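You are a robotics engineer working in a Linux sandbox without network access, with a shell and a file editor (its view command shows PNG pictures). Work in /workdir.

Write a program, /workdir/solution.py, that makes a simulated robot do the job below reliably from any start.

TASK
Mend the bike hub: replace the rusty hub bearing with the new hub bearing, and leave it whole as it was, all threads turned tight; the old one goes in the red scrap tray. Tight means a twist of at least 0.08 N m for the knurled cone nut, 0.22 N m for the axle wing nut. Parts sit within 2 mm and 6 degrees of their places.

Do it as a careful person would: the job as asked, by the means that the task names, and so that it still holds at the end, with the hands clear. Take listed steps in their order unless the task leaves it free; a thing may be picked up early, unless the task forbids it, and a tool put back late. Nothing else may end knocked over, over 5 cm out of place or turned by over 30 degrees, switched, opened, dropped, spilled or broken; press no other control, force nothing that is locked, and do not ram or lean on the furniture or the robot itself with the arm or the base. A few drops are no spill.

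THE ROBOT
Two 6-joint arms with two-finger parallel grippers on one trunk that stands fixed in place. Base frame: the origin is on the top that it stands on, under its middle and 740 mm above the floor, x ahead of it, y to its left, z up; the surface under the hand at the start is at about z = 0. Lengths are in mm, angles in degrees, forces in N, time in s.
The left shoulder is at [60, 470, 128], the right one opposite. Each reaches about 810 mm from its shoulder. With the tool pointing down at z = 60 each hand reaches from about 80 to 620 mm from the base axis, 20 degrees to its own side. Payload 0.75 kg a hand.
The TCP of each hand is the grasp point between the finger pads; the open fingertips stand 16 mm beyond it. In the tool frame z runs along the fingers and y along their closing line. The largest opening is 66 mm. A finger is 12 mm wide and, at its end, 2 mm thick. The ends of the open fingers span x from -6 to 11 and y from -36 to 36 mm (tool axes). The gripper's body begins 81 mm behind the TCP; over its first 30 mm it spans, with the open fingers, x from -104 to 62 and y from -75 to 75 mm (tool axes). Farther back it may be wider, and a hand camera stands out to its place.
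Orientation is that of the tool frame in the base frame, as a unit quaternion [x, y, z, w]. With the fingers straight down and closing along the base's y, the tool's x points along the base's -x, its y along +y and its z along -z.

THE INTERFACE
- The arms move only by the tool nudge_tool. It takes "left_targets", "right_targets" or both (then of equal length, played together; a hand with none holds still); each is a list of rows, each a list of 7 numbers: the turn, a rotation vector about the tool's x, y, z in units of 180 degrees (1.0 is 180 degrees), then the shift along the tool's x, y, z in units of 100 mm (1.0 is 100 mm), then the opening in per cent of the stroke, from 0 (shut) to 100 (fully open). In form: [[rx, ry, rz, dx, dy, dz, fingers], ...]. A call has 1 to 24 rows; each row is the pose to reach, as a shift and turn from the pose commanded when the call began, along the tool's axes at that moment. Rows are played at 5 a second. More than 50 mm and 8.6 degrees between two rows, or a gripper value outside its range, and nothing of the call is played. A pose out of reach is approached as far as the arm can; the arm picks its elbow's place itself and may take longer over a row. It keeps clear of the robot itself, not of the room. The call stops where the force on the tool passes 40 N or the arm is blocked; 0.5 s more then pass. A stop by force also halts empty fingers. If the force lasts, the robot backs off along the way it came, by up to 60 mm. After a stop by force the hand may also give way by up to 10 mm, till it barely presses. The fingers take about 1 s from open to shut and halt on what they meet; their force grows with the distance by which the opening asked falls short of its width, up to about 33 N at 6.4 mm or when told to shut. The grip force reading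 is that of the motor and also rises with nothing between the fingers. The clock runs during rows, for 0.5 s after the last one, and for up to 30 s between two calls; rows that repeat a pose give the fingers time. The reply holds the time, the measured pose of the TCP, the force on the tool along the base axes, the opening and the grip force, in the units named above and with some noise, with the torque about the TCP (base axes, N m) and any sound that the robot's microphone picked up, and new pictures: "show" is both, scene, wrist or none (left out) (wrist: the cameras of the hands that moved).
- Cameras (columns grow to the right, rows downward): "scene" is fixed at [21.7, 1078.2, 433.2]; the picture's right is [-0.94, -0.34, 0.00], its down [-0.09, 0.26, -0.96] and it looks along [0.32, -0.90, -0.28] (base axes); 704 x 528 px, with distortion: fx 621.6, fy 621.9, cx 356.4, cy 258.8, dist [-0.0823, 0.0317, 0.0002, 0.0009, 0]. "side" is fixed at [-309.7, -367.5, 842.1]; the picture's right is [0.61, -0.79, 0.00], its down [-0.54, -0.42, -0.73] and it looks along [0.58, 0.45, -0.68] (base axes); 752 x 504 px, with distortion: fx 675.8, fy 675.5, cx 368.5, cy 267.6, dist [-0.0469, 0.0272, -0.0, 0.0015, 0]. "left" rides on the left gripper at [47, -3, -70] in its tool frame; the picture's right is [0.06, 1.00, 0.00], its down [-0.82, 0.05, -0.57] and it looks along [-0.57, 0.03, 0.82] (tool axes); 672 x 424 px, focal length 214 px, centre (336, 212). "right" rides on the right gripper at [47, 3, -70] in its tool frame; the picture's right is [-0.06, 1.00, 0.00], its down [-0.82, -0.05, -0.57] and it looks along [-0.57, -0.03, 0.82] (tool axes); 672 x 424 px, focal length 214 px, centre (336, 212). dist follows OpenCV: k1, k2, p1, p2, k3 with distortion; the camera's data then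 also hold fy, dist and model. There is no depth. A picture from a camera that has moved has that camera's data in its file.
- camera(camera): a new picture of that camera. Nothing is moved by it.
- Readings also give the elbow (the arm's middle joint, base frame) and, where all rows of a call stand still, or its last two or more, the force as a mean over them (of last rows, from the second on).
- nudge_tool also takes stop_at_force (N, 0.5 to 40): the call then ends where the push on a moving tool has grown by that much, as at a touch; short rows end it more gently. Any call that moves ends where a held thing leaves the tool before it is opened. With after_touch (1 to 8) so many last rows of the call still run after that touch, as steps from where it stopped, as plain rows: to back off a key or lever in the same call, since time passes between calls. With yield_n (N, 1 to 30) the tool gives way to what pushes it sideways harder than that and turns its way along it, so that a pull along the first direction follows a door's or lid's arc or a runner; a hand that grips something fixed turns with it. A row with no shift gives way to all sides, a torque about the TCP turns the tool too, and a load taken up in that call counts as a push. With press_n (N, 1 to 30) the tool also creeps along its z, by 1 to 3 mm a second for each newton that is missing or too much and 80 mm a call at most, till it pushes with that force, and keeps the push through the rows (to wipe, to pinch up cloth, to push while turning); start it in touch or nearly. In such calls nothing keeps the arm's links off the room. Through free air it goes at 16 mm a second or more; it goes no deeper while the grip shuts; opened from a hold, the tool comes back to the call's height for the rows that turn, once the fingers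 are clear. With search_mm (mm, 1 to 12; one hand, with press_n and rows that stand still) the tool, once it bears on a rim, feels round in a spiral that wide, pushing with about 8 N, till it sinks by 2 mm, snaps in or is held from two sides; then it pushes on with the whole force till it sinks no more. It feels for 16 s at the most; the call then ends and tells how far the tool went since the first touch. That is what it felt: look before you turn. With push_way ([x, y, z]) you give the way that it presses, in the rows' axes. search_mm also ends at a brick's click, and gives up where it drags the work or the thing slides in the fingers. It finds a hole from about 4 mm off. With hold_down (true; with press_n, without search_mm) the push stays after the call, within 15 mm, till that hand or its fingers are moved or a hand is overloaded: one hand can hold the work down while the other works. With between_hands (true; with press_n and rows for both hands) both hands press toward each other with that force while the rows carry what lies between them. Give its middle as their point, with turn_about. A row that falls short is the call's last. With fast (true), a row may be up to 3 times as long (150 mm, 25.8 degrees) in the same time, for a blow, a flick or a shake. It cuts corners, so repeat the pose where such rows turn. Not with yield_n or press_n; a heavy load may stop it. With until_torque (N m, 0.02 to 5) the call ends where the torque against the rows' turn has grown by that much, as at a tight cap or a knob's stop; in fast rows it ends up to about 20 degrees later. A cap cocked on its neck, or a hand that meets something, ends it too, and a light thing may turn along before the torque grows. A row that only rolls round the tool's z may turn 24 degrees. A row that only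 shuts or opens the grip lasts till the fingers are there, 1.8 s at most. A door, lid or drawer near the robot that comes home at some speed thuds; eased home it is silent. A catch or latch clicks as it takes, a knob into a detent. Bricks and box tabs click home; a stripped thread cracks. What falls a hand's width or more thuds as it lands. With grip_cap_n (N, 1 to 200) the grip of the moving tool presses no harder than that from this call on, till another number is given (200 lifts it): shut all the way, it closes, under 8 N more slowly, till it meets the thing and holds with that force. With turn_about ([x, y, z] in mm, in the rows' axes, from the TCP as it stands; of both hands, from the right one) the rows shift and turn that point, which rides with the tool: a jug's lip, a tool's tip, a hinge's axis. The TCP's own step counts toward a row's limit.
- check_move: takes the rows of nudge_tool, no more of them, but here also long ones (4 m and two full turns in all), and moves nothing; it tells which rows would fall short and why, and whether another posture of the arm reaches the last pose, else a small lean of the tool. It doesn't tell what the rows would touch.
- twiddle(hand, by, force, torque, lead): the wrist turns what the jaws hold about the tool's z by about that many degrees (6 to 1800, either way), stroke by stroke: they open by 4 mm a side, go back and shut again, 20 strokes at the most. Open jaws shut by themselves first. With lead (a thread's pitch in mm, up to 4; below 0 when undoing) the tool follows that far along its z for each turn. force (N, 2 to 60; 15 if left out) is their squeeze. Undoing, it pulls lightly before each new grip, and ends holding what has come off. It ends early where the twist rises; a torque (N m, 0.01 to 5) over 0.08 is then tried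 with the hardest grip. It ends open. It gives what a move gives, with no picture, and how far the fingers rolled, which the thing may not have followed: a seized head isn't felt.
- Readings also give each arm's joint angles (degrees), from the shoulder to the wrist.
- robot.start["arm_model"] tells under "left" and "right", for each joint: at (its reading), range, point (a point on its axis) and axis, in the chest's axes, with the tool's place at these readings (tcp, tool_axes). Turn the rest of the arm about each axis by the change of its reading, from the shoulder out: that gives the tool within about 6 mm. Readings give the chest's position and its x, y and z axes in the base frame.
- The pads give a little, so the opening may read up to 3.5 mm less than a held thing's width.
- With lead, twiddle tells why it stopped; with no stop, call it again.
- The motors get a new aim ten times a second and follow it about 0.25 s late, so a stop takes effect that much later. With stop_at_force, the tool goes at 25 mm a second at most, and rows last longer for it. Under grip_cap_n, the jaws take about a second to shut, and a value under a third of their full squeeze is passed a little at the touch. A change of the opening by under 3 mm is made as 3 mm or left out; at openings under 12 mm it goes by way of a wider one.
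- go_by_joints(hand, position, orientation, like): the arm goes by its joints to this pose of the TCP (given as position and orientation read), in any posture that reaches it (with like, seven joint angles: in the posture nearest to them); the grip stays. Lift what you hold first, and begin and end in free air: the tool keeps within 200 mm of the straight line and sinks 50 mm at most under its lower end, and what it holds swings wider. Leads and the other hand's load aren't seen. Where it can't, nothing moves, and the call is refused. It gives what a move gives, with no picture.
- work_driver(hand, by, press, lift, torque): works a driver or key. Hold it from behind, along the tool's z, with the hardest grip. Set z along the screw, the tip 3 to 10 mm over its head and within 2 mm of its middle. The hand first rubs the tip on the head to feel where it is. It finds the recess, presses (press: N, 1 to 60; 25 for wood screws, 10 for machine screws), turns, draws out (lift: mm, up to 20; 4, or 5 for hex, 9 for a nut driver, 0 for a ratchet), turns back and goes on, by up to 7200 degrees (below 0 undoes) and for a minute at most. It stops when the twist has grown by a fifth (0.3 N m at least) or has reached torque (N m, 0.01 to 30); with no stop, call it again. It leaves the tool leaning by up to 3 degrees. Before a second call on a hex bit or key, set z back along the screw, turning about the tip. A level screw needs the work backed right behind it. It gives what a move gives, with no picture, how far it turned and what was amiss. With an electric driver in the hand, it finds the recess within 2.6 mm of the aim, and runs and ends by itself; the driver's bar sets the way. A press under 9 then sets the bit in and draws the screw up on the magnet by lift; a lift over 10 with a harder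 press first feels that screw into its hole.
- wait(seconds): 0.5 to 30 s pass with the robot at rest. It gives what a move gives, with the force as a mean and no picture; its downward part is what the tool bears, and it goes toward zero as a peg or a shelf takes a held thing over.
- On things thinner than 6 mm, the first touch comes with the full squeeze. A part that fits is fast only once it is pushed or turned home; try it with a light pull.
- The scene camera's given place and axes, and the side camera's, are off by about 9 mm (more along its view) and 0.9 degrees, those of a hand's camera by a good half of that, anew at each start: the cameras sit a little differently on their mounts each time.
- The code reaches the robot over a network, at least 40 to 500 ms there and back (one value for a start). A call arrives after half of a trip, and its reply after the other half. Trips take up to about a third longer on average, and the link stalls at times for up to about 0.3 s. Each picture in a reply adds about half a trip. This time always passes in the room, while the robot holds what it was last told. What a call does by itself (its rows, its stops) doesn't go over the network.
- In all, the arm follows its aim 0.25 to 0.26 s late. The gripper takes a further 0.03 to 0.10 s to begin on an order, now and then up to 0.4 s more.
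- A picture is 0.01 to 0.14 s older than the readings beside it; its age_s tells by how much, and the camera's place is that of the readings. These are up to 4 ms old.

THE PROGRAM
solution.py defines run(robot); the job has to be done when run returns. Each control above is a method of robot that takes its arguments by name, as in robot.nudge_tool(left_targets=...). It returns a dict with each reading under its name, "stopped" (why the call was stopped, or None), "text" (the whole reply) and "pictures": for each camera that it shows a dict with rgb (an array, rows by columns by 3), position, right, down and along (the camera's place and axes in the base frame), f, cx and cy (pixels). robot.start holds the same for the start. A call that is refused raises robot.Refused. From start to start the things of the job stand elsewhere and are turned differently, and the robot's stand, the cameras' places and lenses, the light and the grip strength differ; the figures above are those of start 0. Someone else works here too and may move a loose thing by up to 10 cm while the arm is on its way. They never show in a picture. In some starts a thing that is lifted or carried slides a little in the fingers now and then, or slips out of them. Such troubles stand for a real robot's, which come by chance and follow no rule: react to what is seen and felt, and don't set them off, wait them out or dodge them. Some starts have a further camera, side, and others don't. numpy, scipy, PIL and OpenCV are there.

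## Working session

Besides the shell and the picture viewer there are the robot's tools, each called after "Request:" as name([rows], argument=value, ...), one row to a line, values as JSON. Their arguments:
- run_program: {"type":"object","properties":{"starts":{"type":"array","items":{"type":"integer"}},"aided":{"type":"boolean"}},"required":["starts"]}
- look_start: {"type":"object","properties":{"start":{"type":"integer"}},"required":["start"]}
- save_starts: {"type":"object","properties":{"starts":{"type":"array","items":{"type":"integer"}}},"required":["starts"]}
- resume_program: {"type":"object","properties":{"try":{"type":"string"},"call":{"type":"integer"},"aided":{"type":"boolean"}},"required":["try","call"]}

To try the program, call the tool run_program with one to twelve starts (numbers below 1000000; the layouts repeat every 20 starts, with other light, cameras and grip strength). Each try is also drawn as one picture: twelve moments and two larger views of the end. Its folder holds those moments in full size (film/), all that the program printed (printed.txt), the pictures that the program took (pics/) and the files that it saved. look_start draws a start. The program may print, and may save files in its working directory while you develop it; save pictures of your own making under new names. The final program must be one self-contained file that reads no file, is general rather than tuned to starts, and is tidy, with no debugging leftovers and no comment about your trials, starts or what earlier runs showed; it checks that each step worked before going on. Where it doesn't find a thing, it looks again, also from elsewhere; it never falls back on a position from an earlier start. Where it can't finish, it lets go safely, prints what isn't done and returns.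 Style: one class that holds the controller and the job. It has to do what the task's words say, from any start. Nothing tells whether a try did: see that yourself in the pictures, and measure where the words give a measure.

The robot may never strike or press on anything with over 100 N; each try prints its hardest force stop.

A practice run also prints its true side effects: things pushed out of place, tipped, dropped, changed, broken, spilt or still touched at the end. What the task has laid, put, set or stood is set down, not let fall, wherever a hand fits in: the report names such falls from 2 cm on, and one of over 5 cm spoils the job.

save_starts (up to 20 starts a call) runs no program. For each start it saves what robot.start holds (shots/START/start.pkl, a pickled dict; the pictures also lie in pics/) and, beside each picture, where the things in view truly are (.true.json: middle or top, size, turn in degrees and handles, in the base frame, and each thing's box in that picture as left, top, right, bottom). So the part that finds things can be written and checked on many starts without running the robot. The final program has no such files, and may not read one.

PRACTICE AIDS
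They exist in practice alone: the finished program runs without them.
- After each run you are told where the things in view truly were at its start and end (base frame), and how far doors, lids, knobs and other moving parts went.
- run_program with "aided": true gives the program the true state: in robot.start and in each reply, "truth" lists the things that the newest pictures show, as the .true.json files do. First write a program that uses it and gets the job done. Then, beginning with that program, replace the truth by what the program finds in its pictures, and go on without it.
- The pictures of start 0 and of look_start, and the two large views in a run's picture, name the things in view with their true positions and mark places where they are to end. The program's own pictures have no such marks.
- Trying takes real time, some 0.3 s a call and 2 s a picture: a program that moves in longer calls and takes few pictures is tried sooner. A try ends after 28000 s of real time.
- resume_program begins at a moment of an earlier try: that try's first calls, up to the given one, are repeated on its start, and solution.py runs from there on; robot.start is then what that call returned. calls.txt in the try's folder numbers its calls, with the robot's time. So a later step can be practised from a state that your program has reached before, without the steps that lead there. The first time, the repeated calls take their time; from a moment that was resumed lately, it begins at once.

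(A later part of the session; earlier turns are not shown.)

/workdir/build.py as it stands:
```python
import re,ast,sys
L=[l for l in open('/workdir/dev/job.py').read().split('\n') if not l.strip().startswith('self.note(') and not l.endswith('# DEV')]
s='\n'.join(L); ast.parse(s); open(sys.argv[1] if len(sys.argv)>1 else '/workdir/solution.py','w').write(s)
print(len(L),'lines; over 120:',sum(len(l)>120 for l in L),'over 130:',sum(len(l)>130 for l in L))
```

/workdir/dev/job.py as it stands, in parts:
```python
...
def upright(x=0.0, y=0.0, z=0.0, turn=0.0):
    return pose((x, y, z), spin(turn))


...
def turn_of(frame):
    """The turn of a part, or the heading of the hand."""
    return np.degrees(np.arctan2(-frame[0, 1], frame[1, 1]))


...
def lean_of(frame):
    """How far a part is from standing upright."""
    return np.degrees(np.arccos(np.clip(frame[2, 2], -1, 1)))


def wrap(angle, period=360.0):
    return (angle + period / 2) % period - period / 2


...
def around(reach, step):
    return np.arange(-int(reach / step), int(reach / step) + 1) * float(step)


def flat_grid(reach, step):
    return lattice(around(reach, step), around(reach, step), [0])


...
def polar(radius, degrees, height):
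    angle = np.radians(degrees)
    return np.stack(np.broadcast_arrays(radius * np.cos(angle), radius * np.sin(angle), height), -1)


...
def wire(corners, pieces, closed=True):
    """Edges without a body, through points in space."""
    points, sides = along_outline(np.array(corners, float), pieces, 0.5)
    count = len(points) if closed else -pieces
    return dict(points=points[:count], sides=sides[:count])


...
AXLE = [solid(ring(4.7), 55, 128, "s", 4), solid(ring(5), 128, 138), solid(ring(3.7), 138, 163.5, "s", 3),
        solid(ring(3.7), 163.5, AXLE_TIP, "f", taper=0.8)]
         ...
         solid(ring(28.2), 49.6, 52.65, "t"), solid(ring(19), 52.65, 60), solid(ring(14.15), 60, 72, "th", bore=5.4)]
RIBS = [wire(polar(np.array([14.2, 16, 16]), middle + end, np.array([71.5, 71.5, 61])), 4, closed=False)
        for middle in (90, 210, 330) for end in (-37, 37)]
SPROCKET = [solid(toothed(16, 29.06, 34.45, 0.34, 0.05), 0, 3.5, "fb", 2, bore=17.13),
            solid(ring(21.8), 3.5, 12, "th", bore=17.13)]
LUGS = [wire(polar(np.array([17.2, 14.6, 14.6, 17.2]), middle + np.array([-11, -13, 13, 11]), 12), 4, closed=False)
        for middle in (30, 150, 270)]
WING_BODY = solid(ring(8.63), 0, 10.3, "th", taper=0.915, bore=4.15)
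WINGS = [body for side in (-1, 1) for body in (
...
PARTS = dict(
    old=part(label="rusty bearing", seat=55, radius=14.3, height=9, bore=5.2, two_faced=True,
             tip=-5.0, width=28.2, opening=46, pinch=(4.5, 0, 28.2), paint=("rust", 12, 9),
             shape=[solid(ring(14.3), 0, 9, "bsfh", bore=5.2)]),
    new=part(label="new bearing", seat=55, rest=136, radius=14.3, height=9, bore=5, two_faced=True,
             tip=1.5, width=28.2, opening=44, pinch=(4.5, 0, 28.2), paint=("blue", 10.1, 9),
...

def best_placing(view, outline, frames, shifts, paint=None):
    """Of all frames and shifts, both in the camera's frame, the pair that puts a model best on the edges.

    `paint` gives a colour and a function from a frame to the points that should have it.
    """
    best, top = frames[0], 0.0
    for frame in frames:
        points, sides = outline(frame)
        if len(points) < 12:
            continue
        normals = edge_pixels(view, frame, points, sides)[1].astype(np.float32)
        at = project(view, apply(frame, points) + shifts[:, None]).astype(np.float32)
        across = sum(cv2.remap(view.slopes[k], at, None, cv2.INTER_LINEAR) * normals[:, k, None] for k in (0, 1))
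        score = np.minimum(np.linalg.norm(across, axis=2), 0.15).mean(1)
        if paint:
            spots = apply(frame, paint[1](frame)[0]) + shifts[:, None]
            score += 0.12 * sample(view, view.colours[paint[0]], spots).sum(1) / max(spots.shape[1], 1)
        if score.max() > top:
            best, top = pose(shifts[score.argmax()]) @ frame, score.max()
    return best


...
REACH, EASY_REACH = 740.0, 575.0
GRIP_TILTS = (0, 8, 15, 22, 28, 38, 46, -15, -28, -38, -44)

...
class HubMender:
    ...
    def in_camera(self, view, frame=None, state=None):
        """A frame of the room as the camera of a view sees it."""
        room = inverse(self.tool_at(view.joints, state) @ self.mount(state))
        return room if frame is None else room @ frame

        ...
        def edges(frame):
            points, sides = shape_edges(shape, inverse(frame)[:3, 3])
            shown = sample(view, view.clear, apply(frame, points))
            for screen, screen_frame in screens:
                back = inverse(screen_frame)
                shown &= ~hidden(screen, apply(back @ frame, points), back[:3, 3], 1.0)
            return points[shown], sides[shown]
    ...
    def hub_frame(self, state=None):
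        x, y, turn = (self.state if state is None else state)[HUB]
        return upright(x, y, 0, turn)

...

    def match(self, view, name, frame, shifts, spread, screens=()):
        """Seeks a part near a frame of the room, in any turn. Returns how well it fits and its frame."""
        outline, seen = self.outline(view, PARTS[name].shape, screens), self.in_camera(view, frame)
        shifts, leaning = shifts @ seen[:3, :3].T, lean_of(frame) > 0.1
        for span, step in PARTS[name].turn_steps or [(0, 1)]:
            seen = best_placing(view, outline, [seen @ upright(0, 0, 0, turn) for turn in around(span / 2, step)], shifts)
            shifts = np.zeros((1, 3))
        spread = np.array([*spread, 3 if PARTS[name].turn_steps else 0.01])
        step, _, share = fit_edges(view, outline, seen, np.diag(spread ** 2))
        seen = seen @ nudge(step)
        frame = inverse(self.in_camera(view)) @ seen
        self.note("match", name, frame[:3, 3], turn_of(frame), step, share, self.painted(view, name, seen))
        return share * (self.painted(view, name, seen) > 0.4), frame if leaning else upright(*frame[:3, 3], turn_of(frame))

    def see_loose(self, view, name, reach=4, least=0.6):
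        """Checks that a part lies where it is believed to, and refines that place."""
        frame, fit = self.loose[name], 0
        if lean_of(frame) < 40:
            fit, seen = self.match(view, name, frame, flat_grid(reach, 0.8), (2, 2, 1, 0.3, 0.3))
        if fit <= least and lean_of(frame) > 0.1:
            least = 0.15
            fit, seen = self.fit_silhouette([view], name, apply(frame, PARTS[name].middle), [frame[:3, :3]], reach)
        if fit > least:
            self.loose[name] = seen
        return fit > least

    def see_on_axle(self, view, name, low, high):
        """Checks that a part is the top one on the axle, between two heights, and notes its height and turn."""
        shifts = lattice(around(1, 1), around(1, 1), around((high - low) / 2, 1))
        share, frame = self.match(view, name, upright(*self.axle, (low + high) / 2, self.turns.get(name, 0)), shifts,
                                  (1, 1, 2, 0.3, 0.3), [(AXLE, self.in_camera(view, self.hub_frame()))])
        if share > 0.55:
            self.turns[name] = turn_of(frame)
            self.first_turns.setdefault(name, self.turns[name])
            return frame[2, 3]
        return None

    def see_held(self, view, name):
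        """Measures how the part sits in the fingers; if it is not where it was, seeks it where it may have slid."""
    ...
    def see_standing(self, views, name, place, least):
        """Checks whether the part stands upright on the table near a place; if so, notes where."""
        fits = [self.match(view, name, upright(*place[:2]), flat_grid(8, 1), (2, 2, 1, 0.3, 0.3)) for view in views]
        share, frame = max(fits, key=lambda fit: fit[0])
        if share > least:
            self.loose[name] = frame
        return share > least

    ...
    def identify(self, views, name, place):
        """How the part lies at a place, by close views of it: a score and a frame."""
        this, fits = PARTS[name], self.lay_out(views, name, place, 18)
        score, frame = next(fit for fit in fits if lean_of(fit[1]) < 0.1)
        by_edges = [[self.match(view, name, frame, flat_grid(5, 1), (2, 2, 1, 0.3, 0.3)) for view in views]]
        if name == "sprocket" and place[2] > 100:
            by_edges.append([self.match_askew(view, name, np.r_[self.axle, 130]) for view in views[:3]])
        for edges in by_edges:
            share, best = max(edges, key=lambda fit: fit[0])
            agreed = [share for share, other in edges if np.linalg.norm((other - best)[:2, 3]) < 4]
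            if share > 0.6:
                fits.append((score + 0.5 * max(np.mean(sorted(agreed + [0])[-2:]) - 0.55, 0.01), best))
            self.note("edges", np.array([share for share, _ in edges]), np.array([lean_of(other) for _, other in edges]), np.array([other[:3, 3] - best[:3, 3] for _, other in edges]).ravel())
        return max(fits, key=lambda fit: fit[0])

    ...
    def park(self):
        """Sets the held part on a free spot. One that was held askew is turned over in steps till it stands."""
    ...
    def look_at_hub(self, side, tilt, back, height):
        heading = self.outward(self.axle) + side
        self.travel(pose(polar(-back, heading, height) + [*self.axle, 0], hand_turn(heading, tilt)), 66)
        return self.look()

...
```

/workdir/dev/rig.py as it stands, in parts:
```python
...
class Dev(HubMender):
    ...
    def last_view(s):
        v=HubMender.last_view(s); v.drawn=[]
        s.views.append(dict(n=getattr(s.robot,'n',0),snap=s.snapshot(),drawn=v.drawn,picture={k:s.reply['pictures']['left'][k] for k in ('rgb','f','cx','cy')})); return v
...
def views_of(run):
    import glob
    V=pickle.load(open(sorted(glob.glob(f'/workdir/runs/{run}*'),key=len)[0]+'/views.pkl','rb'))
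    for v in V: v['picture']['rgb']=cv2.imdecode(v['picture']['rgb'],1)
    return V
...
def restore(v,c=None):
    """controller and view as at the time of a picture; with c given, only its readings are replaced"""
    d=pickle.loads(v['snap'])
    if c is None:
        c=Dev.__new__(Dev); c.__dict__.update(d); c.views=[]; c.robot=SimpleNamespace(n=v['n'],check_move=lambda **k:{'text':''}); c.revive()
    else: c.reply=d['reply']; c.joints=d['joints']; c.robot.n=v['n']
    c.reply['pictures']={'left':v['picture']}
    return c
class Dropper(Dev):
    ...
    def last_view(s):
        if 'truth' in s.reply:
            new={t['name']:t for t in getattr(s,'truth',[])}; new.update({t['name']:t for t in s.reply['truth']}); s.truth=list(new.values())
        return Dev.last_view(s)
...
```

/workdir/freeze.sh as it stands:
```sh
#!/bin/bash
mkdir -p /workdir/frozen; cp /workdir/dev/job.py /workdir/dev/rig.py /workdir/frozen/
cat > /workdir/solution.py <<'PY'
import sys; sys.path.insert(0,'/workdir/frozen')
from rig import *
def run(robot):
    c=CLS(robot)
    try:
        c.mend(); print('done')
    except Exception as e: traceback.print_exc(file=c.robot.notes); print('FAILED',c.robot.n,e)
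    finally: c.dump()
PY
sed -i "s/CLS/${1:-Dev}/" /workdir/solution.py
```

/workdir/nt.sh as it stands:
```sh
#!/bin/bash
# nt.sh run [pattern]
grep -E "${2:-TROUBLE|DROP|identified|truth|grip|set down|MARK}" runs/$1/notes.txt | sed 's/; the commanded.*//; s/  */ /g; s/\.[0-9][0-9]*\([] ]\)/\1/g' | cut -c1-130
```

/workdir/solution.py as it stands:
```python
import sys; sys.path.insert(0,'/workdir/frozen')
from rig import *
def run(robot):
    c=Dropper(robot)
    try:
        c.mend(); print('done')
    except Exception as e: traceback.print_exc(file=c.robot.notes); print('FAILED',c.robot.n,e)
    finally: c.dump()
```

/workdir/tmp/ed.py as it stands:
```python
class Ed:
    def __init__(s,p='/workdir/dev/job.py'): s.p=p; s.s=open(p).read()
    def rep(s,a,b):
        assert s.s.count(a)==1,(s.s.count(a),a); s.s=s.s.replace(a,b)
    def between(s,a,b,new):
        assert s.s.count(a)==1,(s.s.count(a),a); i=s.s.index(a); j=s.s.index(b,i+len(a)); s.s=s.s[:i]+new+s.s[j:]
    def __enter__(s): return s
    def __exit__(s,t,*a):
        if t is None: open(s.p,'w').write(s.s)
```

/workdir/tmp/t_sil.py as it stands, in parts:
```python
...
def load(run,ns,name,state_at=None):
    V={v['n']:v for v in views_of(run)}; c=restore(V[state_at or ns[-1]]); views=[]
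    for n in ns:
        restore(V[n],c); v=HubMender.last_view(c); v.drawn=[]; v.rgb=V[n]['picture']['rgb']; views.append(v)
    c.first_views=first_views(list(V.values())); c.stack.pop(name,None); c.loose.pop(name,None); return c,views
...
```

View /workdir/tmp/a.png

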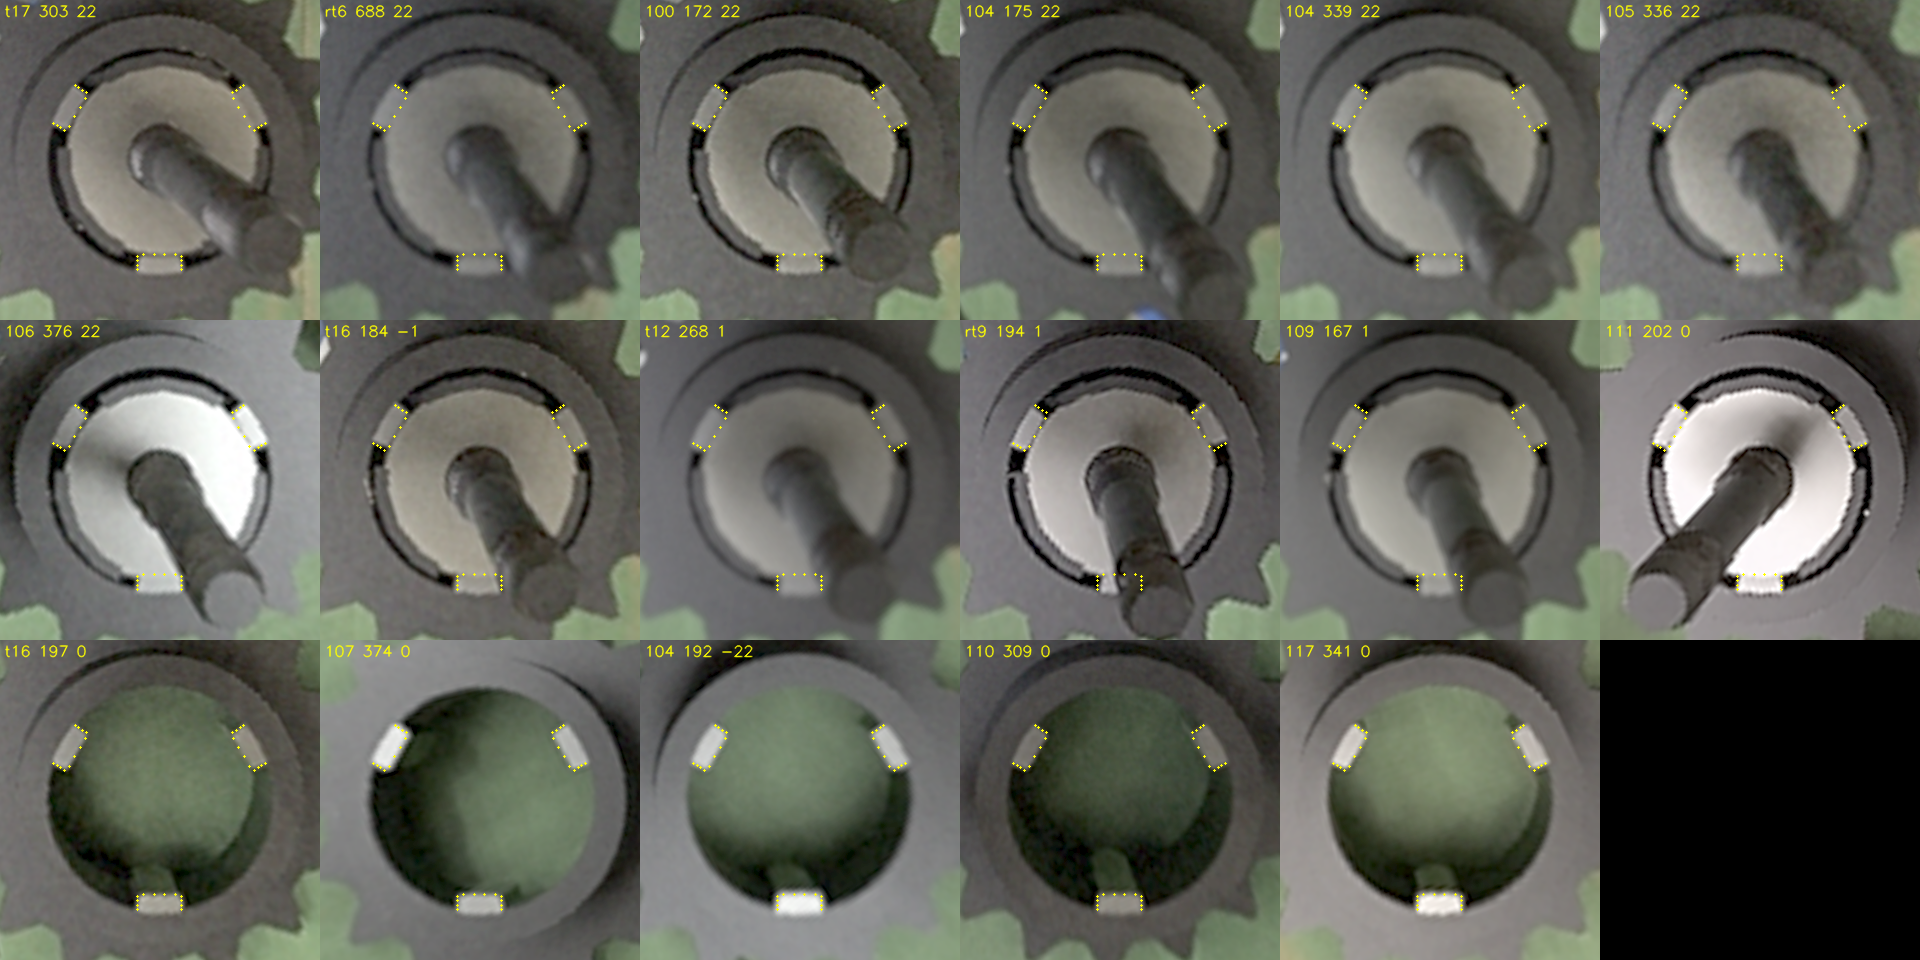

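```bash
cd /workdir; cat > tmp/e19.py <<'E'
import sys; sys.path.insert(0,'/workdir/tmp')
from ed import Ed
with Ed() as e:
    e.between('RIBS = [wire(','SPROCKET = ','''RIBS = [wire(corners, pieces, closed=False) for middle in (90, 210, 330) for corners, pieces in (
    *((polar(np.array([14.2, 16, 16]), middle + end, np.array([71.5, 71.5, 61])), 4) for end in (-37, 37)),
    *((polar(radius, middle + np.linspace(-33, 33, 13), 72.05), 1) for radius in (14.2, 15.9)))]
''')
    e.between('LUGS = [wire(','WING_BODY = ','''LUGS = [wire(polar(np.array([17.2, 14.6]), middle + side * np.array([11, 13]), 12), 6, closed=False)
        for middle in (30, 150, 270) for side in (-1, 1)]
''')
    e.rep('''def best_placing(view, outline, frames, shifts, paint=None):
    """Of all frames and shifts, both in the camera's frame, the pair that puts a model best on the edges.

    `paint` gives a colour and a function from a frame to the points that should have it.
    """
    best, top = frames[0], 0.0
    for frame in frames:
''','''def best_placing(view, outline, frames, shifts, paint=None, favours=1.0):
    """Of all frames and shifts, both in the camera's frame, the pair that puts a model best on the edges.

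    `paint` gives a colour and a function from a frame to the points that should have it; `favours` weighs the frames.
    """
    best, top = frames[0], 0.0
    for frame, favour in zip(frames, np.broadcast_to(favours, len(frames))):
''')
    e.rep("score = np.minimum(np.linalg.norm(across, axis=2), 0.15).mean(1)","score = np.minimum(np.linalg.norm(across, axis=2), 0.15).mean(1) * favour")
    e.between('    def match(self, view','        spread = np.array([*spread','''    def match(self, view, name, frame, shifts, spread, screens=(), trust=0.0):
        """Seeks a part near a frame of the room, in any turn; `trust` favours the frame's own turn.

        Returns how well it fits and its frame.
        """
        outline, seen = self.outline(view, PARTS[name].shape, screens), self.in_camera(view, frame)
        shifts, leaning = shifts @ seen[:3, :3].T, lean_of(frame) > 0.1
        for span, step in PARTS[name].turn_steps or [(0, 1)]:
            turns = around(span / 2, step)
            seen = best_placing(view, outline, [seen @ upright(turn=turn) for turn in turns], shifts,
                                favours=1 + trust * (np.abs(turns) < 13))
            shifts = np.zeros((1, 3))
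''')
    e.rep("fit, seen = self.match(view, name, frame, flat_grid(reach, 0.8), (2, 2, 1, 0.3, 0.3))","fit, seen = self.match(view, name, frame, flat_grid(reach, 0.8), LOOSE_SPREAD, trust=TRUST)")
    e.rep("flat_grid(8, 1), (2, 2, 1, 0.3, 0.3))","flat_grid(8, 1), LOOSE_SPREAD)")
    e.rep("flat_grid(5, 1), (2, 2, 1, 0.3, 0.3))","flat_grid(5, 1), LOOSE_SPREAD)")
    e.rep("(1, 1, 2, 0.3, 0.3), [(AXLE, self.in_camera(view, self.hub_frame()))])","(1, 1, 2, 0.3, 0.3), [(AXLE, self.in_camera(view, self.hub_frame()))], TRUST * (name in self.turns))")
    e.rep("GRIP_TILTS = ","LOOSE_SPREAD, TRUST = (2, 2, 1, 0.3, 0.3), 0.03\nGRIP_TILTS = ")
E
python3 tmp/e19.py; cat > tmp/t_turn5.py <<'E'
import sys; sys.path.insert(0,'/workdir/dev')
from rig import *; import job
from multiprocessing import Pool
S=pickle.load(open('tmp/turns.pkl','rb')); R=pickle.load(open('tmp/turn_scores.pkl','rb')); T=np.arange(-60,60,1.5)
for s,r in zip([s for s in S if s['name']=='shell'],R): s['true']=s['t']+(T[r['both'].argmax()] if (s['run'][-3:],s['n'])!=('115',340) else 0)
for s in S:
    if s['name']=='sprocket': s['true']=s['t']-22.5*(s['p'][2]>50 and wrap(s['t']-s['exp'],120)>15)
S=[s for s in S if not (s['run']=='039_start1' and s['name']=='shell') and (s['run'][-3:],s['n']) not in(('205',437),('205',609),('205',611))]
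def one(s):
    c=restore(s['v']); c.quiet=True; v=c.last_view(); scr=[(AXLE,c.in_camera(v,c.hub_frame()))] if s['p'][2]>30 else []; out=[]
    for trust,off in ((0,1),(.03,1),(.03,45),(.03,-45),(.015,1),(.015,45),(.015,-45)):
        share,f=c.match(v,s['name'],upright(*s['p']+[.7,-.4,.3],s['true']+off),flat_grid(2.4,.8),LOOSE_SPREAD,scr,trust); out.append((wrap(turn_of(f)-s['true'],120),share))
    return out
O=np.array(Pool(2).map(one,S))
for name in ('shell','sprocket'):
    k=np.array([s['name']==name for s in S]); print(name,k.sum(),'wrong',(np.abs(O[k,:,0])>8).sum(0),'err',np.percentile(np.abs(O[k,1,0]),[50,90,99]).round(1),'share',np.percentile(O[k,1,1],[0,2,10,50]).round(2))
    print([(s['run'][-3:],s['n'],o[:2,0].round().tolist()) for s,o in zip(S,O) if s['name']==name and np.abs(o[:2,0]).max()>8])
E
OMP_NUM_THREADS=1 OPENBLAS_NUM_THREADS=1 python3 tmp/t_turn5.py
```

```text
shell 129 wrong [ 4  3  6 12  3  3  3] err [ 0.4  2.9 10. ] share [0.73 0.74 0.77 0.83]
[('109', 313, [9.0, 9.0]), ('101', 278, [14.0, 14.0]), ('115', 340, [44.0, 0.0]), ('118', 184, [-10.0, -10.0])]
sprocket 131 wrong [5 5 5 6 5 5 6] err [ 0.   0.1 24.7] share [0.32 0.38 0.84 0.88]
[('200', 324, [18.0, -8.0]), ('205', 405, [-19.0, -19.0]), ('205', 407, [-14.0, -14.0]), ('213', 361, [30.0, 30.0]), ('213', 363, [27.0, 27.0])]
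```

```bash
cd /workdir; cat > tmp/e20.py <<'E'
import sys; sys.path.insert(0,'/workdir/tmp')
from ed import Ed
with Ed() as e:
    e.rep('''    def install(self, name):
        this = PARTS[name]
''','''    def measure_shell(self):
        """Measures anew, from three sides, how the shell on the axle is turned."""
        turns, seat = [self.turns["shell"]], PARTS["shell"].seat
        for side in (-80, 0, 80):
            self.turns.pop("shell", None)
            if self.see_on_axle(self.look_at_hub(side, 0, 0, 195), "shell", seat, seat) is not None:
                turns.append(self.turns["shell"])
            self.turns["shell"] = min(turns[::-1], key=lambda turn: np.abs(wrap(np.subtract(turns, turn), 120)).sum())

    def install(self, name):
        this = PARTS[name]
''')
    e.rep('''        if name not in self.stack:
            sure = ''','''        if name == "sprocket" and name not in self.stack and self.failures % 2:
            if self.held:
                self.park()
            self.measure_shell()
        if name not in self.stack:
            sure = ''')
    e.rep('''            aside, twist = polar(0.8 * np.sqrt(ring_step), 137.5 * ring_step, 0), turn + 4 * np.sin(2 * ring_step)
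''','''            aside = polar(0.8 * np.sqrt(ring_step), 137.5 * ring_step, 0)
            twist = turn + (4 + 2 * self.failures) * np.sin(2 * ring_step)
''')
    e.rep("stalls, tries = 0, self.failures\n","stalls = tries = 0\n")
    e.rep("ring_step = max(tries - 1, 0)\n","ring_step = max(tries - 1, 0) if patience else self.failures\n")
    e.rep("137.5 * ring_step, 0)","137.5 * ring_step + 50 * self.failures, 0)")
    e.rep("if tries > self.failures + patience:","if tries > patience:")
E
python3 tmp/e20.py; grep -n "def feel_down" -A 34 dev/job.py; cat > tmp/t_held.py <<'E'
import sys,glob,re; sys.path.insert(0,'/workdir/dev')
from rig import *
from multiprocessing import Pool
def one(d):
    V={v['n']:v for v in views_of(d[5:])}; out=[]
    for l in open(d+'/notes.txt'):
        m=re.match(r'\[(\d+)\] held (shell|sprocket) \[([^\]]*)\] \[([^\]]*)\] (\S+)',l)
        if m and int(m[1]) in V:
            c=restore(V[int(m[1])]); v=c.last_view(); got=[]; c.note=lambda *a: got.append(a); c.see_held(v,m[2]); g=got[0]
            out.append((m[2]=='shell',float(m[5]),g[4],*(g[2]-np.array(m[3].split(),float)),*(g[3]-np.array(m[4].split(),float))[3:],len(got)>1))
    return out
A=np.array(sum(Pool(2).map(one,sorted(glob.glob('runs/04[36]*'))),[]))
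for k in (1,0):
    B=A[A[:,0]==k]; print('shell' if k else 'sprocket',len(B),'old share',np.percentile(B[:,1],[0,10,50]),'new',np.percentile(B[:,2],[0,10,50]),'max diff',np.abs(B[:,3:9]).max(0),'wide',B[:,9].sum())
E
OMP_NUM_THREADS=1 OPENBLAS_NUM_THREADS=1 python3 tmp/t_held.py
```

```text
1681:    def feel_down(self, shoulder, height, turn, patience=8):
1682-        """Lowers the held part past a shoulder to a height in short steps, steering it back to the axle's line.
1683-
1684-        If it stays blocked, it is lifted and tried a little aside, in a spiral, as long as its patience lasts.
1685-        """
1686-        stalls = tries = 0
1687-        for _ in range(12 + 4 * patience):
1688-            ring_step = max(tries - 1, 0) if patience else self.failures
1689-            aside = polar(0.8 * np.sqrt(ring_step), 137.5 * ring_step + 50 * self.failures, 0)
1690-            twist = turn + (4 + 2 * self.failures) * np.sin(2 * ring_step)
1691-            if stalls > 1 and patience:
1692-                lifted, stalls = pose(aside) @ self.over_axle(self.held_height + 2.5, twist), 0
1693-                self.go(lifted, 4, free=False)
1694-                self.settle(lifted, 0.6, 1.5, 3)
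1695-            before, self.aimed = self.held_height, self.joints.copy()
1696-            steer = aside + (aside - [*self.off_axle, 0]) * (1.0 if stalls else 0.2)
1697-            self.go(pose(steer) @ self.over_axle(before - 3.5, twist), 4, free=False)
1698-            self.note("feel", self.off_axle, self.held_height, self.reply["left_wrist_force"], self.gap, tries)
1699-            self.check_grip()
1700-            if self.held_height < height:
1701-                return True
1702-            touching = self.held_height < shoulder + 1.5 or self.reply["left_wrist_force"][2] > 7
1703-            if not touching:
1704-                self.learn_lag()
1705-            stalls = stalls + 1 if touching and before - self.held_height < 0.8 else 0
1706-            tries += stalls > 1 and (patience > 0 or np.linalg.norm(self.off_axle - aside[:2]) < 0.8)
1707-            if tries > patience:
1708-                break
1709-        return False
1710-
1711-    def lower(self, height, turn, pace=4.0):
1712-        """Lowers the held part along the axle toward a height."""
1713-        self.go(self.over_axle(height, turn), pace, free=False)
1714-        self.note("lower", height, self.off_axle, self.held_height, self.reply["left_wrist_force"], self.gap)
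1715-        if self.held == "shell":
shell 60 old share [0.73 0.81 0.85] new [0.77 0.8  0.87] max diff [0.06 0.04 0.43 0.24 0.2  0.29] wide 6.0
sprocket 64 old share [0.72 0.82 0.89] new [0.8  0.84 0.9 ] max diff [0.06 0.02 0.11 0.35 0.33 0.06] wide 2.0
```

```bash
cd /workdir; ./freeze.sh Dropper; cat resume.txt
```

```text
/workdir/runs/047_start205/mark_803.pkl
```

Request:
resume_program(try="047_start205", call=803, aided=true)

```text
start 205: the program ran to its end; ended at 4096 s after 1238 calls; force stops 0; side effects: bh sprocket was dropped, not set down; bh shell was dropped, not set down; bh cone was dropped, not set down; picture: runs/050_start205/film.png
truly, at the start (base frame, mm): new hub bearing middle [176.0, 149.0, 5.0], turned -136.0 degrees; flanged hub shell middle [260.0, 200.0, 93.0], turned -90.0 degrees; three-lug sprocket middle [260.0, 200.0, 123.0], turned -90.0 degrees; axle spacer middle [260.0, 200.0, 150.0], turned -90.0 degrees; knurled cone nut middle [260.0, 200.0, 137.0], turned -90.0 degrees; axle wing nut middle [260.0, 200.0, 166.0], turned -90.0 degrees; scrap top [212.0, -24.0, 4.0], turned -42.0 degrees; bike hub leaflet middle [560.0, 450.0, 133.0], turned -90.0 degrees
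truly, at the end (base frame, mm): 
resumed at 803 1577.3 1577.3
While backing off: stopped in row 6 (left hand): the held thing left the tool; the commanded pose is now the measured one.
Gave up, as the cone nut does not come to stand. Not done: install the cone nut, install the spacer, install the wing nut, discard the rusty bearing.
done
```

```bash
cd /workdir; ./nt.sh 050_start205 'TROUBLE|DROP|identified|grip |set down|seat|truth' | awk '/truth/{ if (p ~ /identified|set down/) print p "   ||" $0; else print p; p=""; next} {if(p!="")print p; p=$0} END{print p}' | sed 's/\[[0-9]*\] truth//' | cut -c1-125 | head -64
```

```text
[804] grip sprocket turning 45 45 135 7.02
[836] TROUBLE sprocket stopped in row 17 (left hand): the held thing left the tool
[859] identified sprocket [-27 103 6] 0 0 0.60   || [-30.0, 104.0, 6] tilt 0 yaw -12.00
[867] grip sprocket usual -145 46 46 19.30
[884] TROUBLE sprocket stopped in row 21 (left hand): the held thing left the tool
[904] identified sprocket [113 153 6. ] 180 0 0.42   || [113.0, 152.0, 6] tilt 180 yaw 135.00
[905] grip sprocket turning 135 40 140 9.38
[938] set down sprocket [ 95 191 32] 74 [-2.2, 7.1, 13]   || [94.0, 192.0, 69] tilt 77 yaw -36.00
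[961] identified sprocket [113 163 6] 0 0 0.57   || [114.0, 163.0, 6] tilt 0 yaw -39.00
[962] grip sprocket usual 126 0 0 40.46
[983] seat sprocket 117.45
[983] grip cone usual -59 0 0 32.37
[994] DROP cone on the way [307 78 198]
[996] TROUBLE cone dropped for practice
[1012] identified cone [326 79 7 ] 180 0 0.49   || [324.0, 73.0, 8] tilt 180 yaw 54.00
[1012] grip cone turning 45 45 135 13.95
[1029] set down cone [149 178 18 ] 77 [-0.1, 6.7, 10]   || [150.0, 179.0, 64] tilt 79 yaw -148.00
[1048] identified cone [172 218 7 ] 180 0 0.65   || [150.0, 179.0, 64] tilt 79 yaw -148.00
[1048] grip cone turning 30 50 130 28.44
[1064] set down cone [155 182 18] 80 [-1.5, 1.8, 11]   || [155.0, 183.0, 61] tilt 80 yaw -101.00
[1082] identified cone [189 157 7 ] 180 0 0.61   || [189.0, 154.0, 8] tilt 180 yaw 158.00
[1082] grip cone turning 15 50 130 29.58
[1097] set down cone [149 196 18] 84 [-1.3, -0.6, 12]   || [150.0, 195.0, 60] tilt 84 yaw -27.00
[1115] identified cone [160 228 7 ] 180 0 0.63   || [161.0, 226.0, 8] tilt 180 yaw 37.00
[1115] grip cone turning 30 50 130 36.33
[1131] set down cone [153 183 17] 80 [-1.5, -0.1, 8]   || [155.0, 183.0, 62] tilt 81 yaw -53.00
[1149] identified cone [186 160 7 ] 180 0 0.60   || [186.0, 157.0, 8] tilt 180 yaw 134.00
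[1149] grip cone turning 30 50 130 21.42
[1158] TROUBLE cone the cone nut does not come to stand
[1165] set down cone [156 185 21] 80 [0.4, 4.8, 11]   || [155.0, 181.0, 59] tilt 81 yaw -124.00
[1183] identified cone [191 167 7 ] 180 0 0.62   || [155.0, 181.0, 59] tilt 81 yaw -124.00
[1183] grip cone turning 15 50 130 23.27
[1217] set down cone [153 209 17] 81 [-1.8, -0.5, 9]   || [156.0, 210.0, 64] tilt 77 yaw 140.00
[1235] identified cone [186 243 7 ] 180 0 0.71   || [156.0, 210.0, 64] tilt 77 yaw 140.00
[1235] grip cone turning 15 50 130 21.39
[1275] set down cone [153 210 17] 80 [-1.4, 3.4, 11]   || [154.0, 209.0, 60] tilt 80 yaw -46.00
[1293] identified cone [183 240 7 ] 180 0 0.67   || [184.0, 237.0, 8] tilt 180 yaw -45.00
[1293] grip cone turning 15 50 130 24.10
[1308] set down cone [156 190 18] 83 [-2.7, 4.6, 12]   || [156.0, 189.0, 61] tilt 84 yaw 100.00
[1326] identified cone [191 202 8] 177 0 0.66   || [191.0, 199.0, 8] tilt 180 yaw 146.00
[1326] grip cone turning 14 52 125 20.87
[1335] TROUBLE cone the cone nut does not come to stand
[1336] TROUBLE cone stopped in row 4 (left hand): the held thing left the tool
[1353] identified cone [193 192 7 ] 180 0 0.68   || [193.0, 190.0, 8] tilt 180 yaw 145.00
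[1353] grip cone turning 0 50 130 22.34
[1368] set down cone [155 192 16] 80 [-3.7, 1.7, 13]   || [153.0, 192.0, 62] tilt 81 yaw -75.00
[1386] identified cone [188 213 7 ] 180 0 0.69   || [189.0, 211.0, 8] tilt 180 yaw 11.00
[1386] grip cone turning 0 50 130 26.61
[1400] set down cone [154 192 18] 83 [-2.3, 1.2, 10]   || [155.0, 190.0, 60] tilt 84 yaw -33.00
[1418] identified cone [190 219. 7 ] 180 0 0.67   || [191.0, 216.0, 8] tilt 180 yaw -134.00
[1418] grip cone turning 0 50 130 24.63
[1434] set down cone [155 191 18] 80 [-1.2, 1.9, 12]   || [154.0, 189.0, 61] tilt 81 yaw 128.00
[1452] identified cone [199 208 7 ] 180 0 0.64   || [154.0, 189.0, 61] tilt 81 yaw 128.00
[1452] grip cone turning 0 50 130 16.10
[1469] set down cone [155 192 17 ] 80 [-2.0, -1.8, 10]   || [154.0, 188.0, 61] tilt 80 yaw -56.00
[1487] identified cone [194 212 7 ] 180 0 0.65   || [154.0, 188.0, 61] tilt 80 yaw -56.00
[1487] grip cone turning 0 50 130 20.81
[1496] TROUBLE cone the cone nut does not come to stand
[1505] set down cone [157 184 18] 83 [0.5, 5.5, 12]   || [155.0, 182.0, 60] tilt 83 yaw 60.00
[1523] identified cone [187 163 7 ] 180 0 0.60   || [187.0, 160.0, 8] tilt 180 yaw 42.00
[1523] grip cone turning 30 50 130 20.84
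[1538] set down cone [155 182 17] 83 [0.0, -1.9, 7]   || [155.0, 183.0, 62] tilt 84 yaw -87.00
[1556] identified cone [189 165. 7 ] 180 0 0.61   || [189.0, 162.0, 8] tilt 180 yaw 156.00
[1556] grip cone turning 15 50 130 25.70
```

```bash
cd /workdir; cat > tmp/e21.py <<'E'
import sys; sys.path.insert(0,'/workdir/tmp')
from ed import Ed
with Ed() as e:
    e.rep('''        """The tool's poses that set the held part down at a place, as upright as the hand's bulk allows."""
        for lean in range(0, 180, 3):
''','''        """The tool's poses that set the held part down at a place, as upright as the hand's bulk allows.

        If it would not tip onto its foot from there, it is laid on its side instead.
        """
        this = PARTS[self.held]
        tipping = int(np.degrees(np.arctan2(this.radius, this.height / 2)))
        for lean in (*range(0, tipping, 3), *this.leans[1:]):
''')
E
python3 tmp/e21.py; python3 build.py tmp/built.py; cat > tmp/lint.py <<'E'
import ast,sys,re
src=open(sys.argv[1]).read(); t=ast.parse(src)
for f in [n for n in ast.walk(t) if isinstance(n,ast.FunctionDef)]:
    st={n.id for n in ast.walk(f) if isinstance(n,ast.Name) and isinstance(n.ctx,ast.Store)}|{a.arg for a in f.args.args}
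    ld={n.id for n in ast.walk(f) if isinstance(n,ast.Name) and isinstance(n.ctx,ast.Load)}
    u=st-ld-{'_','self'}
    if u: print('unused in',f.name,u)
    if len(re.findall(r'\b'+f.name+r'\b',src))<2: print('unused function',f.name)
for n in t.body:
    if isinstance(n,ast.Assign):
        for x in ast.walk(n):
            if isinstance(x,ast.Name) and isinstance(x.ctx,ast.Store) and len(re.findall(r'\b'+x.id+r'\b',src))<2: print('unused global',x.id)
at={}
for n in ast.walk(t):
    if isinstance(n,ast.Attribute) and isinstance(n.value,ast.Name) and n.value.id=='self': at.setdefault(n.attr,set()).add(type(n.ctx).__name__)
print('never read',[a for a,c in at.items() if 'Load' not in c])
import builtins
G={x.id for n in t.body for x in ast.walk(n) if isinstance(n,ast.Assign) and isinstance(x,ast.Name)}|{n.name for n in t.body if isinstance(n,(ast.FunctionDef,ast.ClassDef))}|{(a.asname or a.name) for n in t.body if isinstance(n,(ast.Import,ast.ImportFrom)) for a in n.names}|set(dir(builtins))
for top in [n for n in t.body if isinstance(n,ast.FunctionDef)]+[m for n in t.body if isinstance(n,ast.ClassDef) for m in n.body if isinstance(m,ast.FunctionDef)]:
    L={n.id for n in ast.walk(top) if isinstance(n,ast.Name) and isinstance(n.ctx,ast.Store)}|{n.arg for n in ast.walk(top) if isinstance(n,ast.arg)}|{n.name for n in ast.walk(top) if isinstance(n,(ast.FunctionDef,ast.ExceptHandler))}
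    bad={n.id for n in ast.walk(top) if isinstance(n,ast.Name)}-L-G
    if bad: print('UNDEFINED',top.name,bad)
M={m.name for n in t.body if isinstance(n,ast.ClassDef) for m in n.body if isinstance(m,ast.FunctionDef)}
print('unknown attrs',[a for a,c in at.items() if 'Store' not in c and a not in M])
E
python3 tmp/lint.py tmp/built.py; awk 'length>120 && $0 !~ /self.note\(/ {print NR": "$0}' dev/job.py
```

```text
1969 lines; over 120: 51 over 130: 16
unused function run
unused function __init__
unused in gold_spots {'count'}
unused in identify {'this'}
unused in choose_grip {'room'}
unused in lay_in_tray {'room'}
unused in close_in {'room'}
never read []
unknown attrs []
125:     return polar(np.tile([root, tip, tip, root], count), (np.repeat(np.arange(count), 4) + share) * 360 / count, 0)[:, :2]
237:     for z, back, front, thick in ((16, -3, 9, 3), (2, -8, 11, 9), (-12, -13, 14, 15), (-30, -21, 18, 24), (-48, -29, 22, 34)):
267: WING_LUMPS = [np.array([(x * side, y, z) for x, z in ((5, 8.3), (17.85, 19), (23, 12.9), (8, 0.4)) for y in (-2.2, 2.2)])
283:                  turn_steps=(), leans=(0, 90), girth=figures["radius"], two_faced=False, winged=False, dark=False, pitch=0.0, entry=0.0, middle=UP * figures["height"] / 2)
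295:                tip=63.2, width=33.2, opening=50, grips=(30, 60), pinch=(6.5, 0, 53), leans=(0, 90, 180), paint=("grey", 10, 72),
297:     sprocket=part(label="sprocket", seat=117, shoulders=(129,), radius=34.5, height=12, bore=17, leans=(0, 180), dark=True,
299:                   shape=SPROCKET + LUGS, plain=[solid(ring(34.5), 0, 3.5, bore=17.13), solid(ring(21.8), 3.5, 12, bore=17.13)],
301:     cone=part(label="cone nut", seat=129, shoulders=(AXLE_TIP, 138), radius=19.7, height=15, bore=5.1, leans=(0, 111, 180),
308:     wing=part(label="wing nut", seat=156, radius=23, girth=11, height=19, bore=4.1, leans=(0, 98, 120, 180), winged=True,
326:     column, row = np.moveaxis(np.clip(project(view, points) + 0.5, 0, np.array(mask.shape[::-1]) - 1).astype(int), -1, 0)
446:     body = silhouette(outlines, corner, size) * (1 - silhouette(ends[:1], corner, size) * silhouette(ends[1:], corner, size))
458:             for heading in np.linspace(0, 360, int(360 / step * max(np.sin(np.radians(lean)), this.winged)) + 1, endpoint=False)]
464:         return [turn @ rot([0, np.radians(tip), 0]) for turn in turns_at(this, range(0, 181, 30), 30) for tip in (0, -30, 30)]
483: OFFSET, SAG, MOUNT, BASE, HUB, LOCAL = (slice(*ends) for ends in ((0, 6), (6, 12), (12, 18), (18, 24), (24, 27), (27, 33)))
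489: MAP_CELLS = (lattice(np.arange(MAP_SIZE[0]), np.arange(MAP_SIZE[1])) * MAP_STEP[:2] + MAP_START[:2]).reshape(*MAP_SIZE[:2], 2)
823:         corners = np.array([(8, 1.3, 16), (7.5, 0, 16), (-1.9, 0, 16), (-27, 7, -55), (-27, 40, -55), (19, 27, -40), (17, 5, -40)])
845:         slopes = np.stack([step_of(inverse(frame) @ placed(self.state + d)) * 1e3 for d in np.eye(len(SPREAD)) * 1e-3], 1)
889:         return sample(view, view.colours[colour] | view.colours["glare"], points).sum() / max(sample(view, view.clear, points).sum(), 6)
908:         return share * (self.painted(view, name, seen) > 0.4), frame if leaning else upright(*frame[:3, 3], turn_of(frame))
926:                                   (1, 1, 2, 0.3, 0.3), [(AXLE, self.in_camera(view, self.hub_frame()))], TRUST * (name in self.turns))
942:             frames = [inverse(camera) @ pad @ nudge([0, 0, 0, 0, lean, 0]) @ inverse(pad) @ self.first_grasp for lean in around(24, 4)]
945:             further, _, better = fit_edges(view, outline, slid, np.diag(np.square([1.5, 1.5, 1.5, 1.5, 1.5, spin_spread])))
980:         plate = best_placing(view, self.outline(view, FOOT, screens), [top @ upright(turn=turn) for turn in around(90, 5)],
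1014:         weight = np.where(colours["table"] | colours["worn"], np.interp(colours["light"], (-1.5, -1, -0.3), (1, 0, -1)), weight)
1041:         open_ground = (ndimage.minimum_filter(self.heights, 5) < 48) & (np.linalg.norm(MAP_CELLS - self.pivots[0][:2], axis=2) < REACH)
1068:         seen = [(view, self.evidence(view, name), self.in_camera(view)) for view in views if self.in_sight(view, name, middle)]
1071:             fits = [[place_silhouette(view, evidence, this, camera @ pose(middle - turn @ this.middle, turn), blur, reach)
1076:                 ray = unit(camera[:3, :3].T @ [*((project(view, apply(camera, middle)) + shift - view.centre) / view.f), 1])
1098:             score, frame = self.fit_silhouette(views, name, place, turns, reach, np.eye(3) if lean is None else [UP] * (len(turns) > 1))
1130:             if np.linalg.norm(middle - self.pivots[0]) < REACH and all(np.linalg.norm(middle - other) > 12 for _, other in spots):
1148:             targets = [pose(place + UP * 12 - turn[:, 2] * (far + PARTS[name].height / 2), turn) for turn, far in zip(turns, choices[:, 2])]
1151:             target, _ = self.roomiest(targets, 66, rooms, np.abs(choices - (0, 15, 0)) @ (0.05, 0.3, 0.2) + 40 * screened, least=8)
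1209:         red, table = (np.any([sample(view, view.colours[colour], apply(self.in_camera(view), points)) for view in views], 0)
1230:                 self.heights[open_cells] = np.where(sample(view, bare, apply(self.in_camera(view), points)), height, self.heights[open_cells])
1308:         return [self.grip_pose(name, np.eye(4), heading, tilt, tip) for heading in range(first, first + 360, step) for tilt in tilts]
1324:             grips += [SimpleNamespace(kind="turning", tool=pose(UP * height, hand_turn(heading, tilt)) @ pose((-2.5, offset, -11)),
1329:             grip.cost += 0.25 * slant + 2 * max(slant - 46, 0) + 4 * (grip.tool[2, 0] > 0.01) + 12 * (slant > 3 and this.pitch > 0)
1335:                 grips.append(SimpleNamespace(kind="rough", tool=tool, width=5, opening=min(span + 12, 66), cost=0.25 * abs(tilt)))
1340:         rooms = self.room_map([name] + ["tray"] * bool(self.over_tray(frame[:3, 3])) + ["hub"] * bool(frame[2, 3] > 110))
1344:             target, room = self.roomiest(targets, [grip.opening for grip in chosen], rooms, [grip.cost for grip in chosen], least=least)
1386:                 target, clear = self.roomiest([pose(spots[index]) @ frame for frame in stance], PARTS[self.held].opening, rooms)
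1422:         """Looks, and makes sure that the part is still in the fingers. The view tells whether its seat there is known."""
1425:         view.sure = abs(self.width - PARTS[self.held].width) < 4.5 and self.slant < 50 and self.see_held(view, self.held)
1439:             return (self.loose[name] if this.grips[1] > 15 else pose(self.loose[name][:3, 3], first[:3, :3])) @ grip.tool
1449:         self.grip(name, self.footing(name) if grip.kind == "rough" else self.loose[name], None if stands else grip.width)
1485:             if self.see_loose(self.set_down(min(choices, key=lambda frame: np.abs(miss_of(frame, target)[3:]).sum())), name, 6, 0.7):
1516:         if sample(view, view.colours["table"], floor).mean() > 0.1 or not sample(view, view.colours["red"], floor).any():
1537:             best, room = self.roomiest(targets, this.opening, self.room_map(["hub"]), [-0.4 * tilt_of(t) for t in targets], moves)
1634:                 path += self.line(foot @ upright(z=height + climb * step / 16, turn=turn) @ inverse(foot) @ start, path[-1])[-1:]
1648:         self.go(pose((*self.axle, AXLE_TIP + 25) - self.tool[:3, :3] @ self.grasp[:3, 3], self.tool[:3, :3]), 8, free=False)
1850:         for side, tilt, back, height in ((100, 0, 0, 300), (70, 25, 55, 205), (0, 25, 55, 200), (-70, 25, 55, 200), (-110, 0, 0, 300)):
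```

```bash
cd /workdir && ls && wc -l dev/job.py && cat build.py && awk 'length>120 && $0 !~ /self.note\(/ {print NR": "$0}' dev/job.py | wc -l
```

```text
build.py
dev
freeze.sh
frozen
nt.sh
pics
resume.txt
rs.sh
runs
shots
show.py
sm.sh
solution.py
start0
tmp
tools.py
1993 dev/job.py
import re,ast,sys
L=[l for l in open('/workdir/dev/job.py').read().split('\n') if not l.strip().startswith('self.note(') and not l.endswith('# DEV')]
s='\n'.join(L); ast.parse(s); open(sys.argv[1] if len(sys.argv)>1 else '/workdir/solution.py','w').write(s)
print(len(L),'lines; over 120:',sum(len(l)>120 for l in L),'over 130:',sum(len(l)>130 for l in L))
51
```

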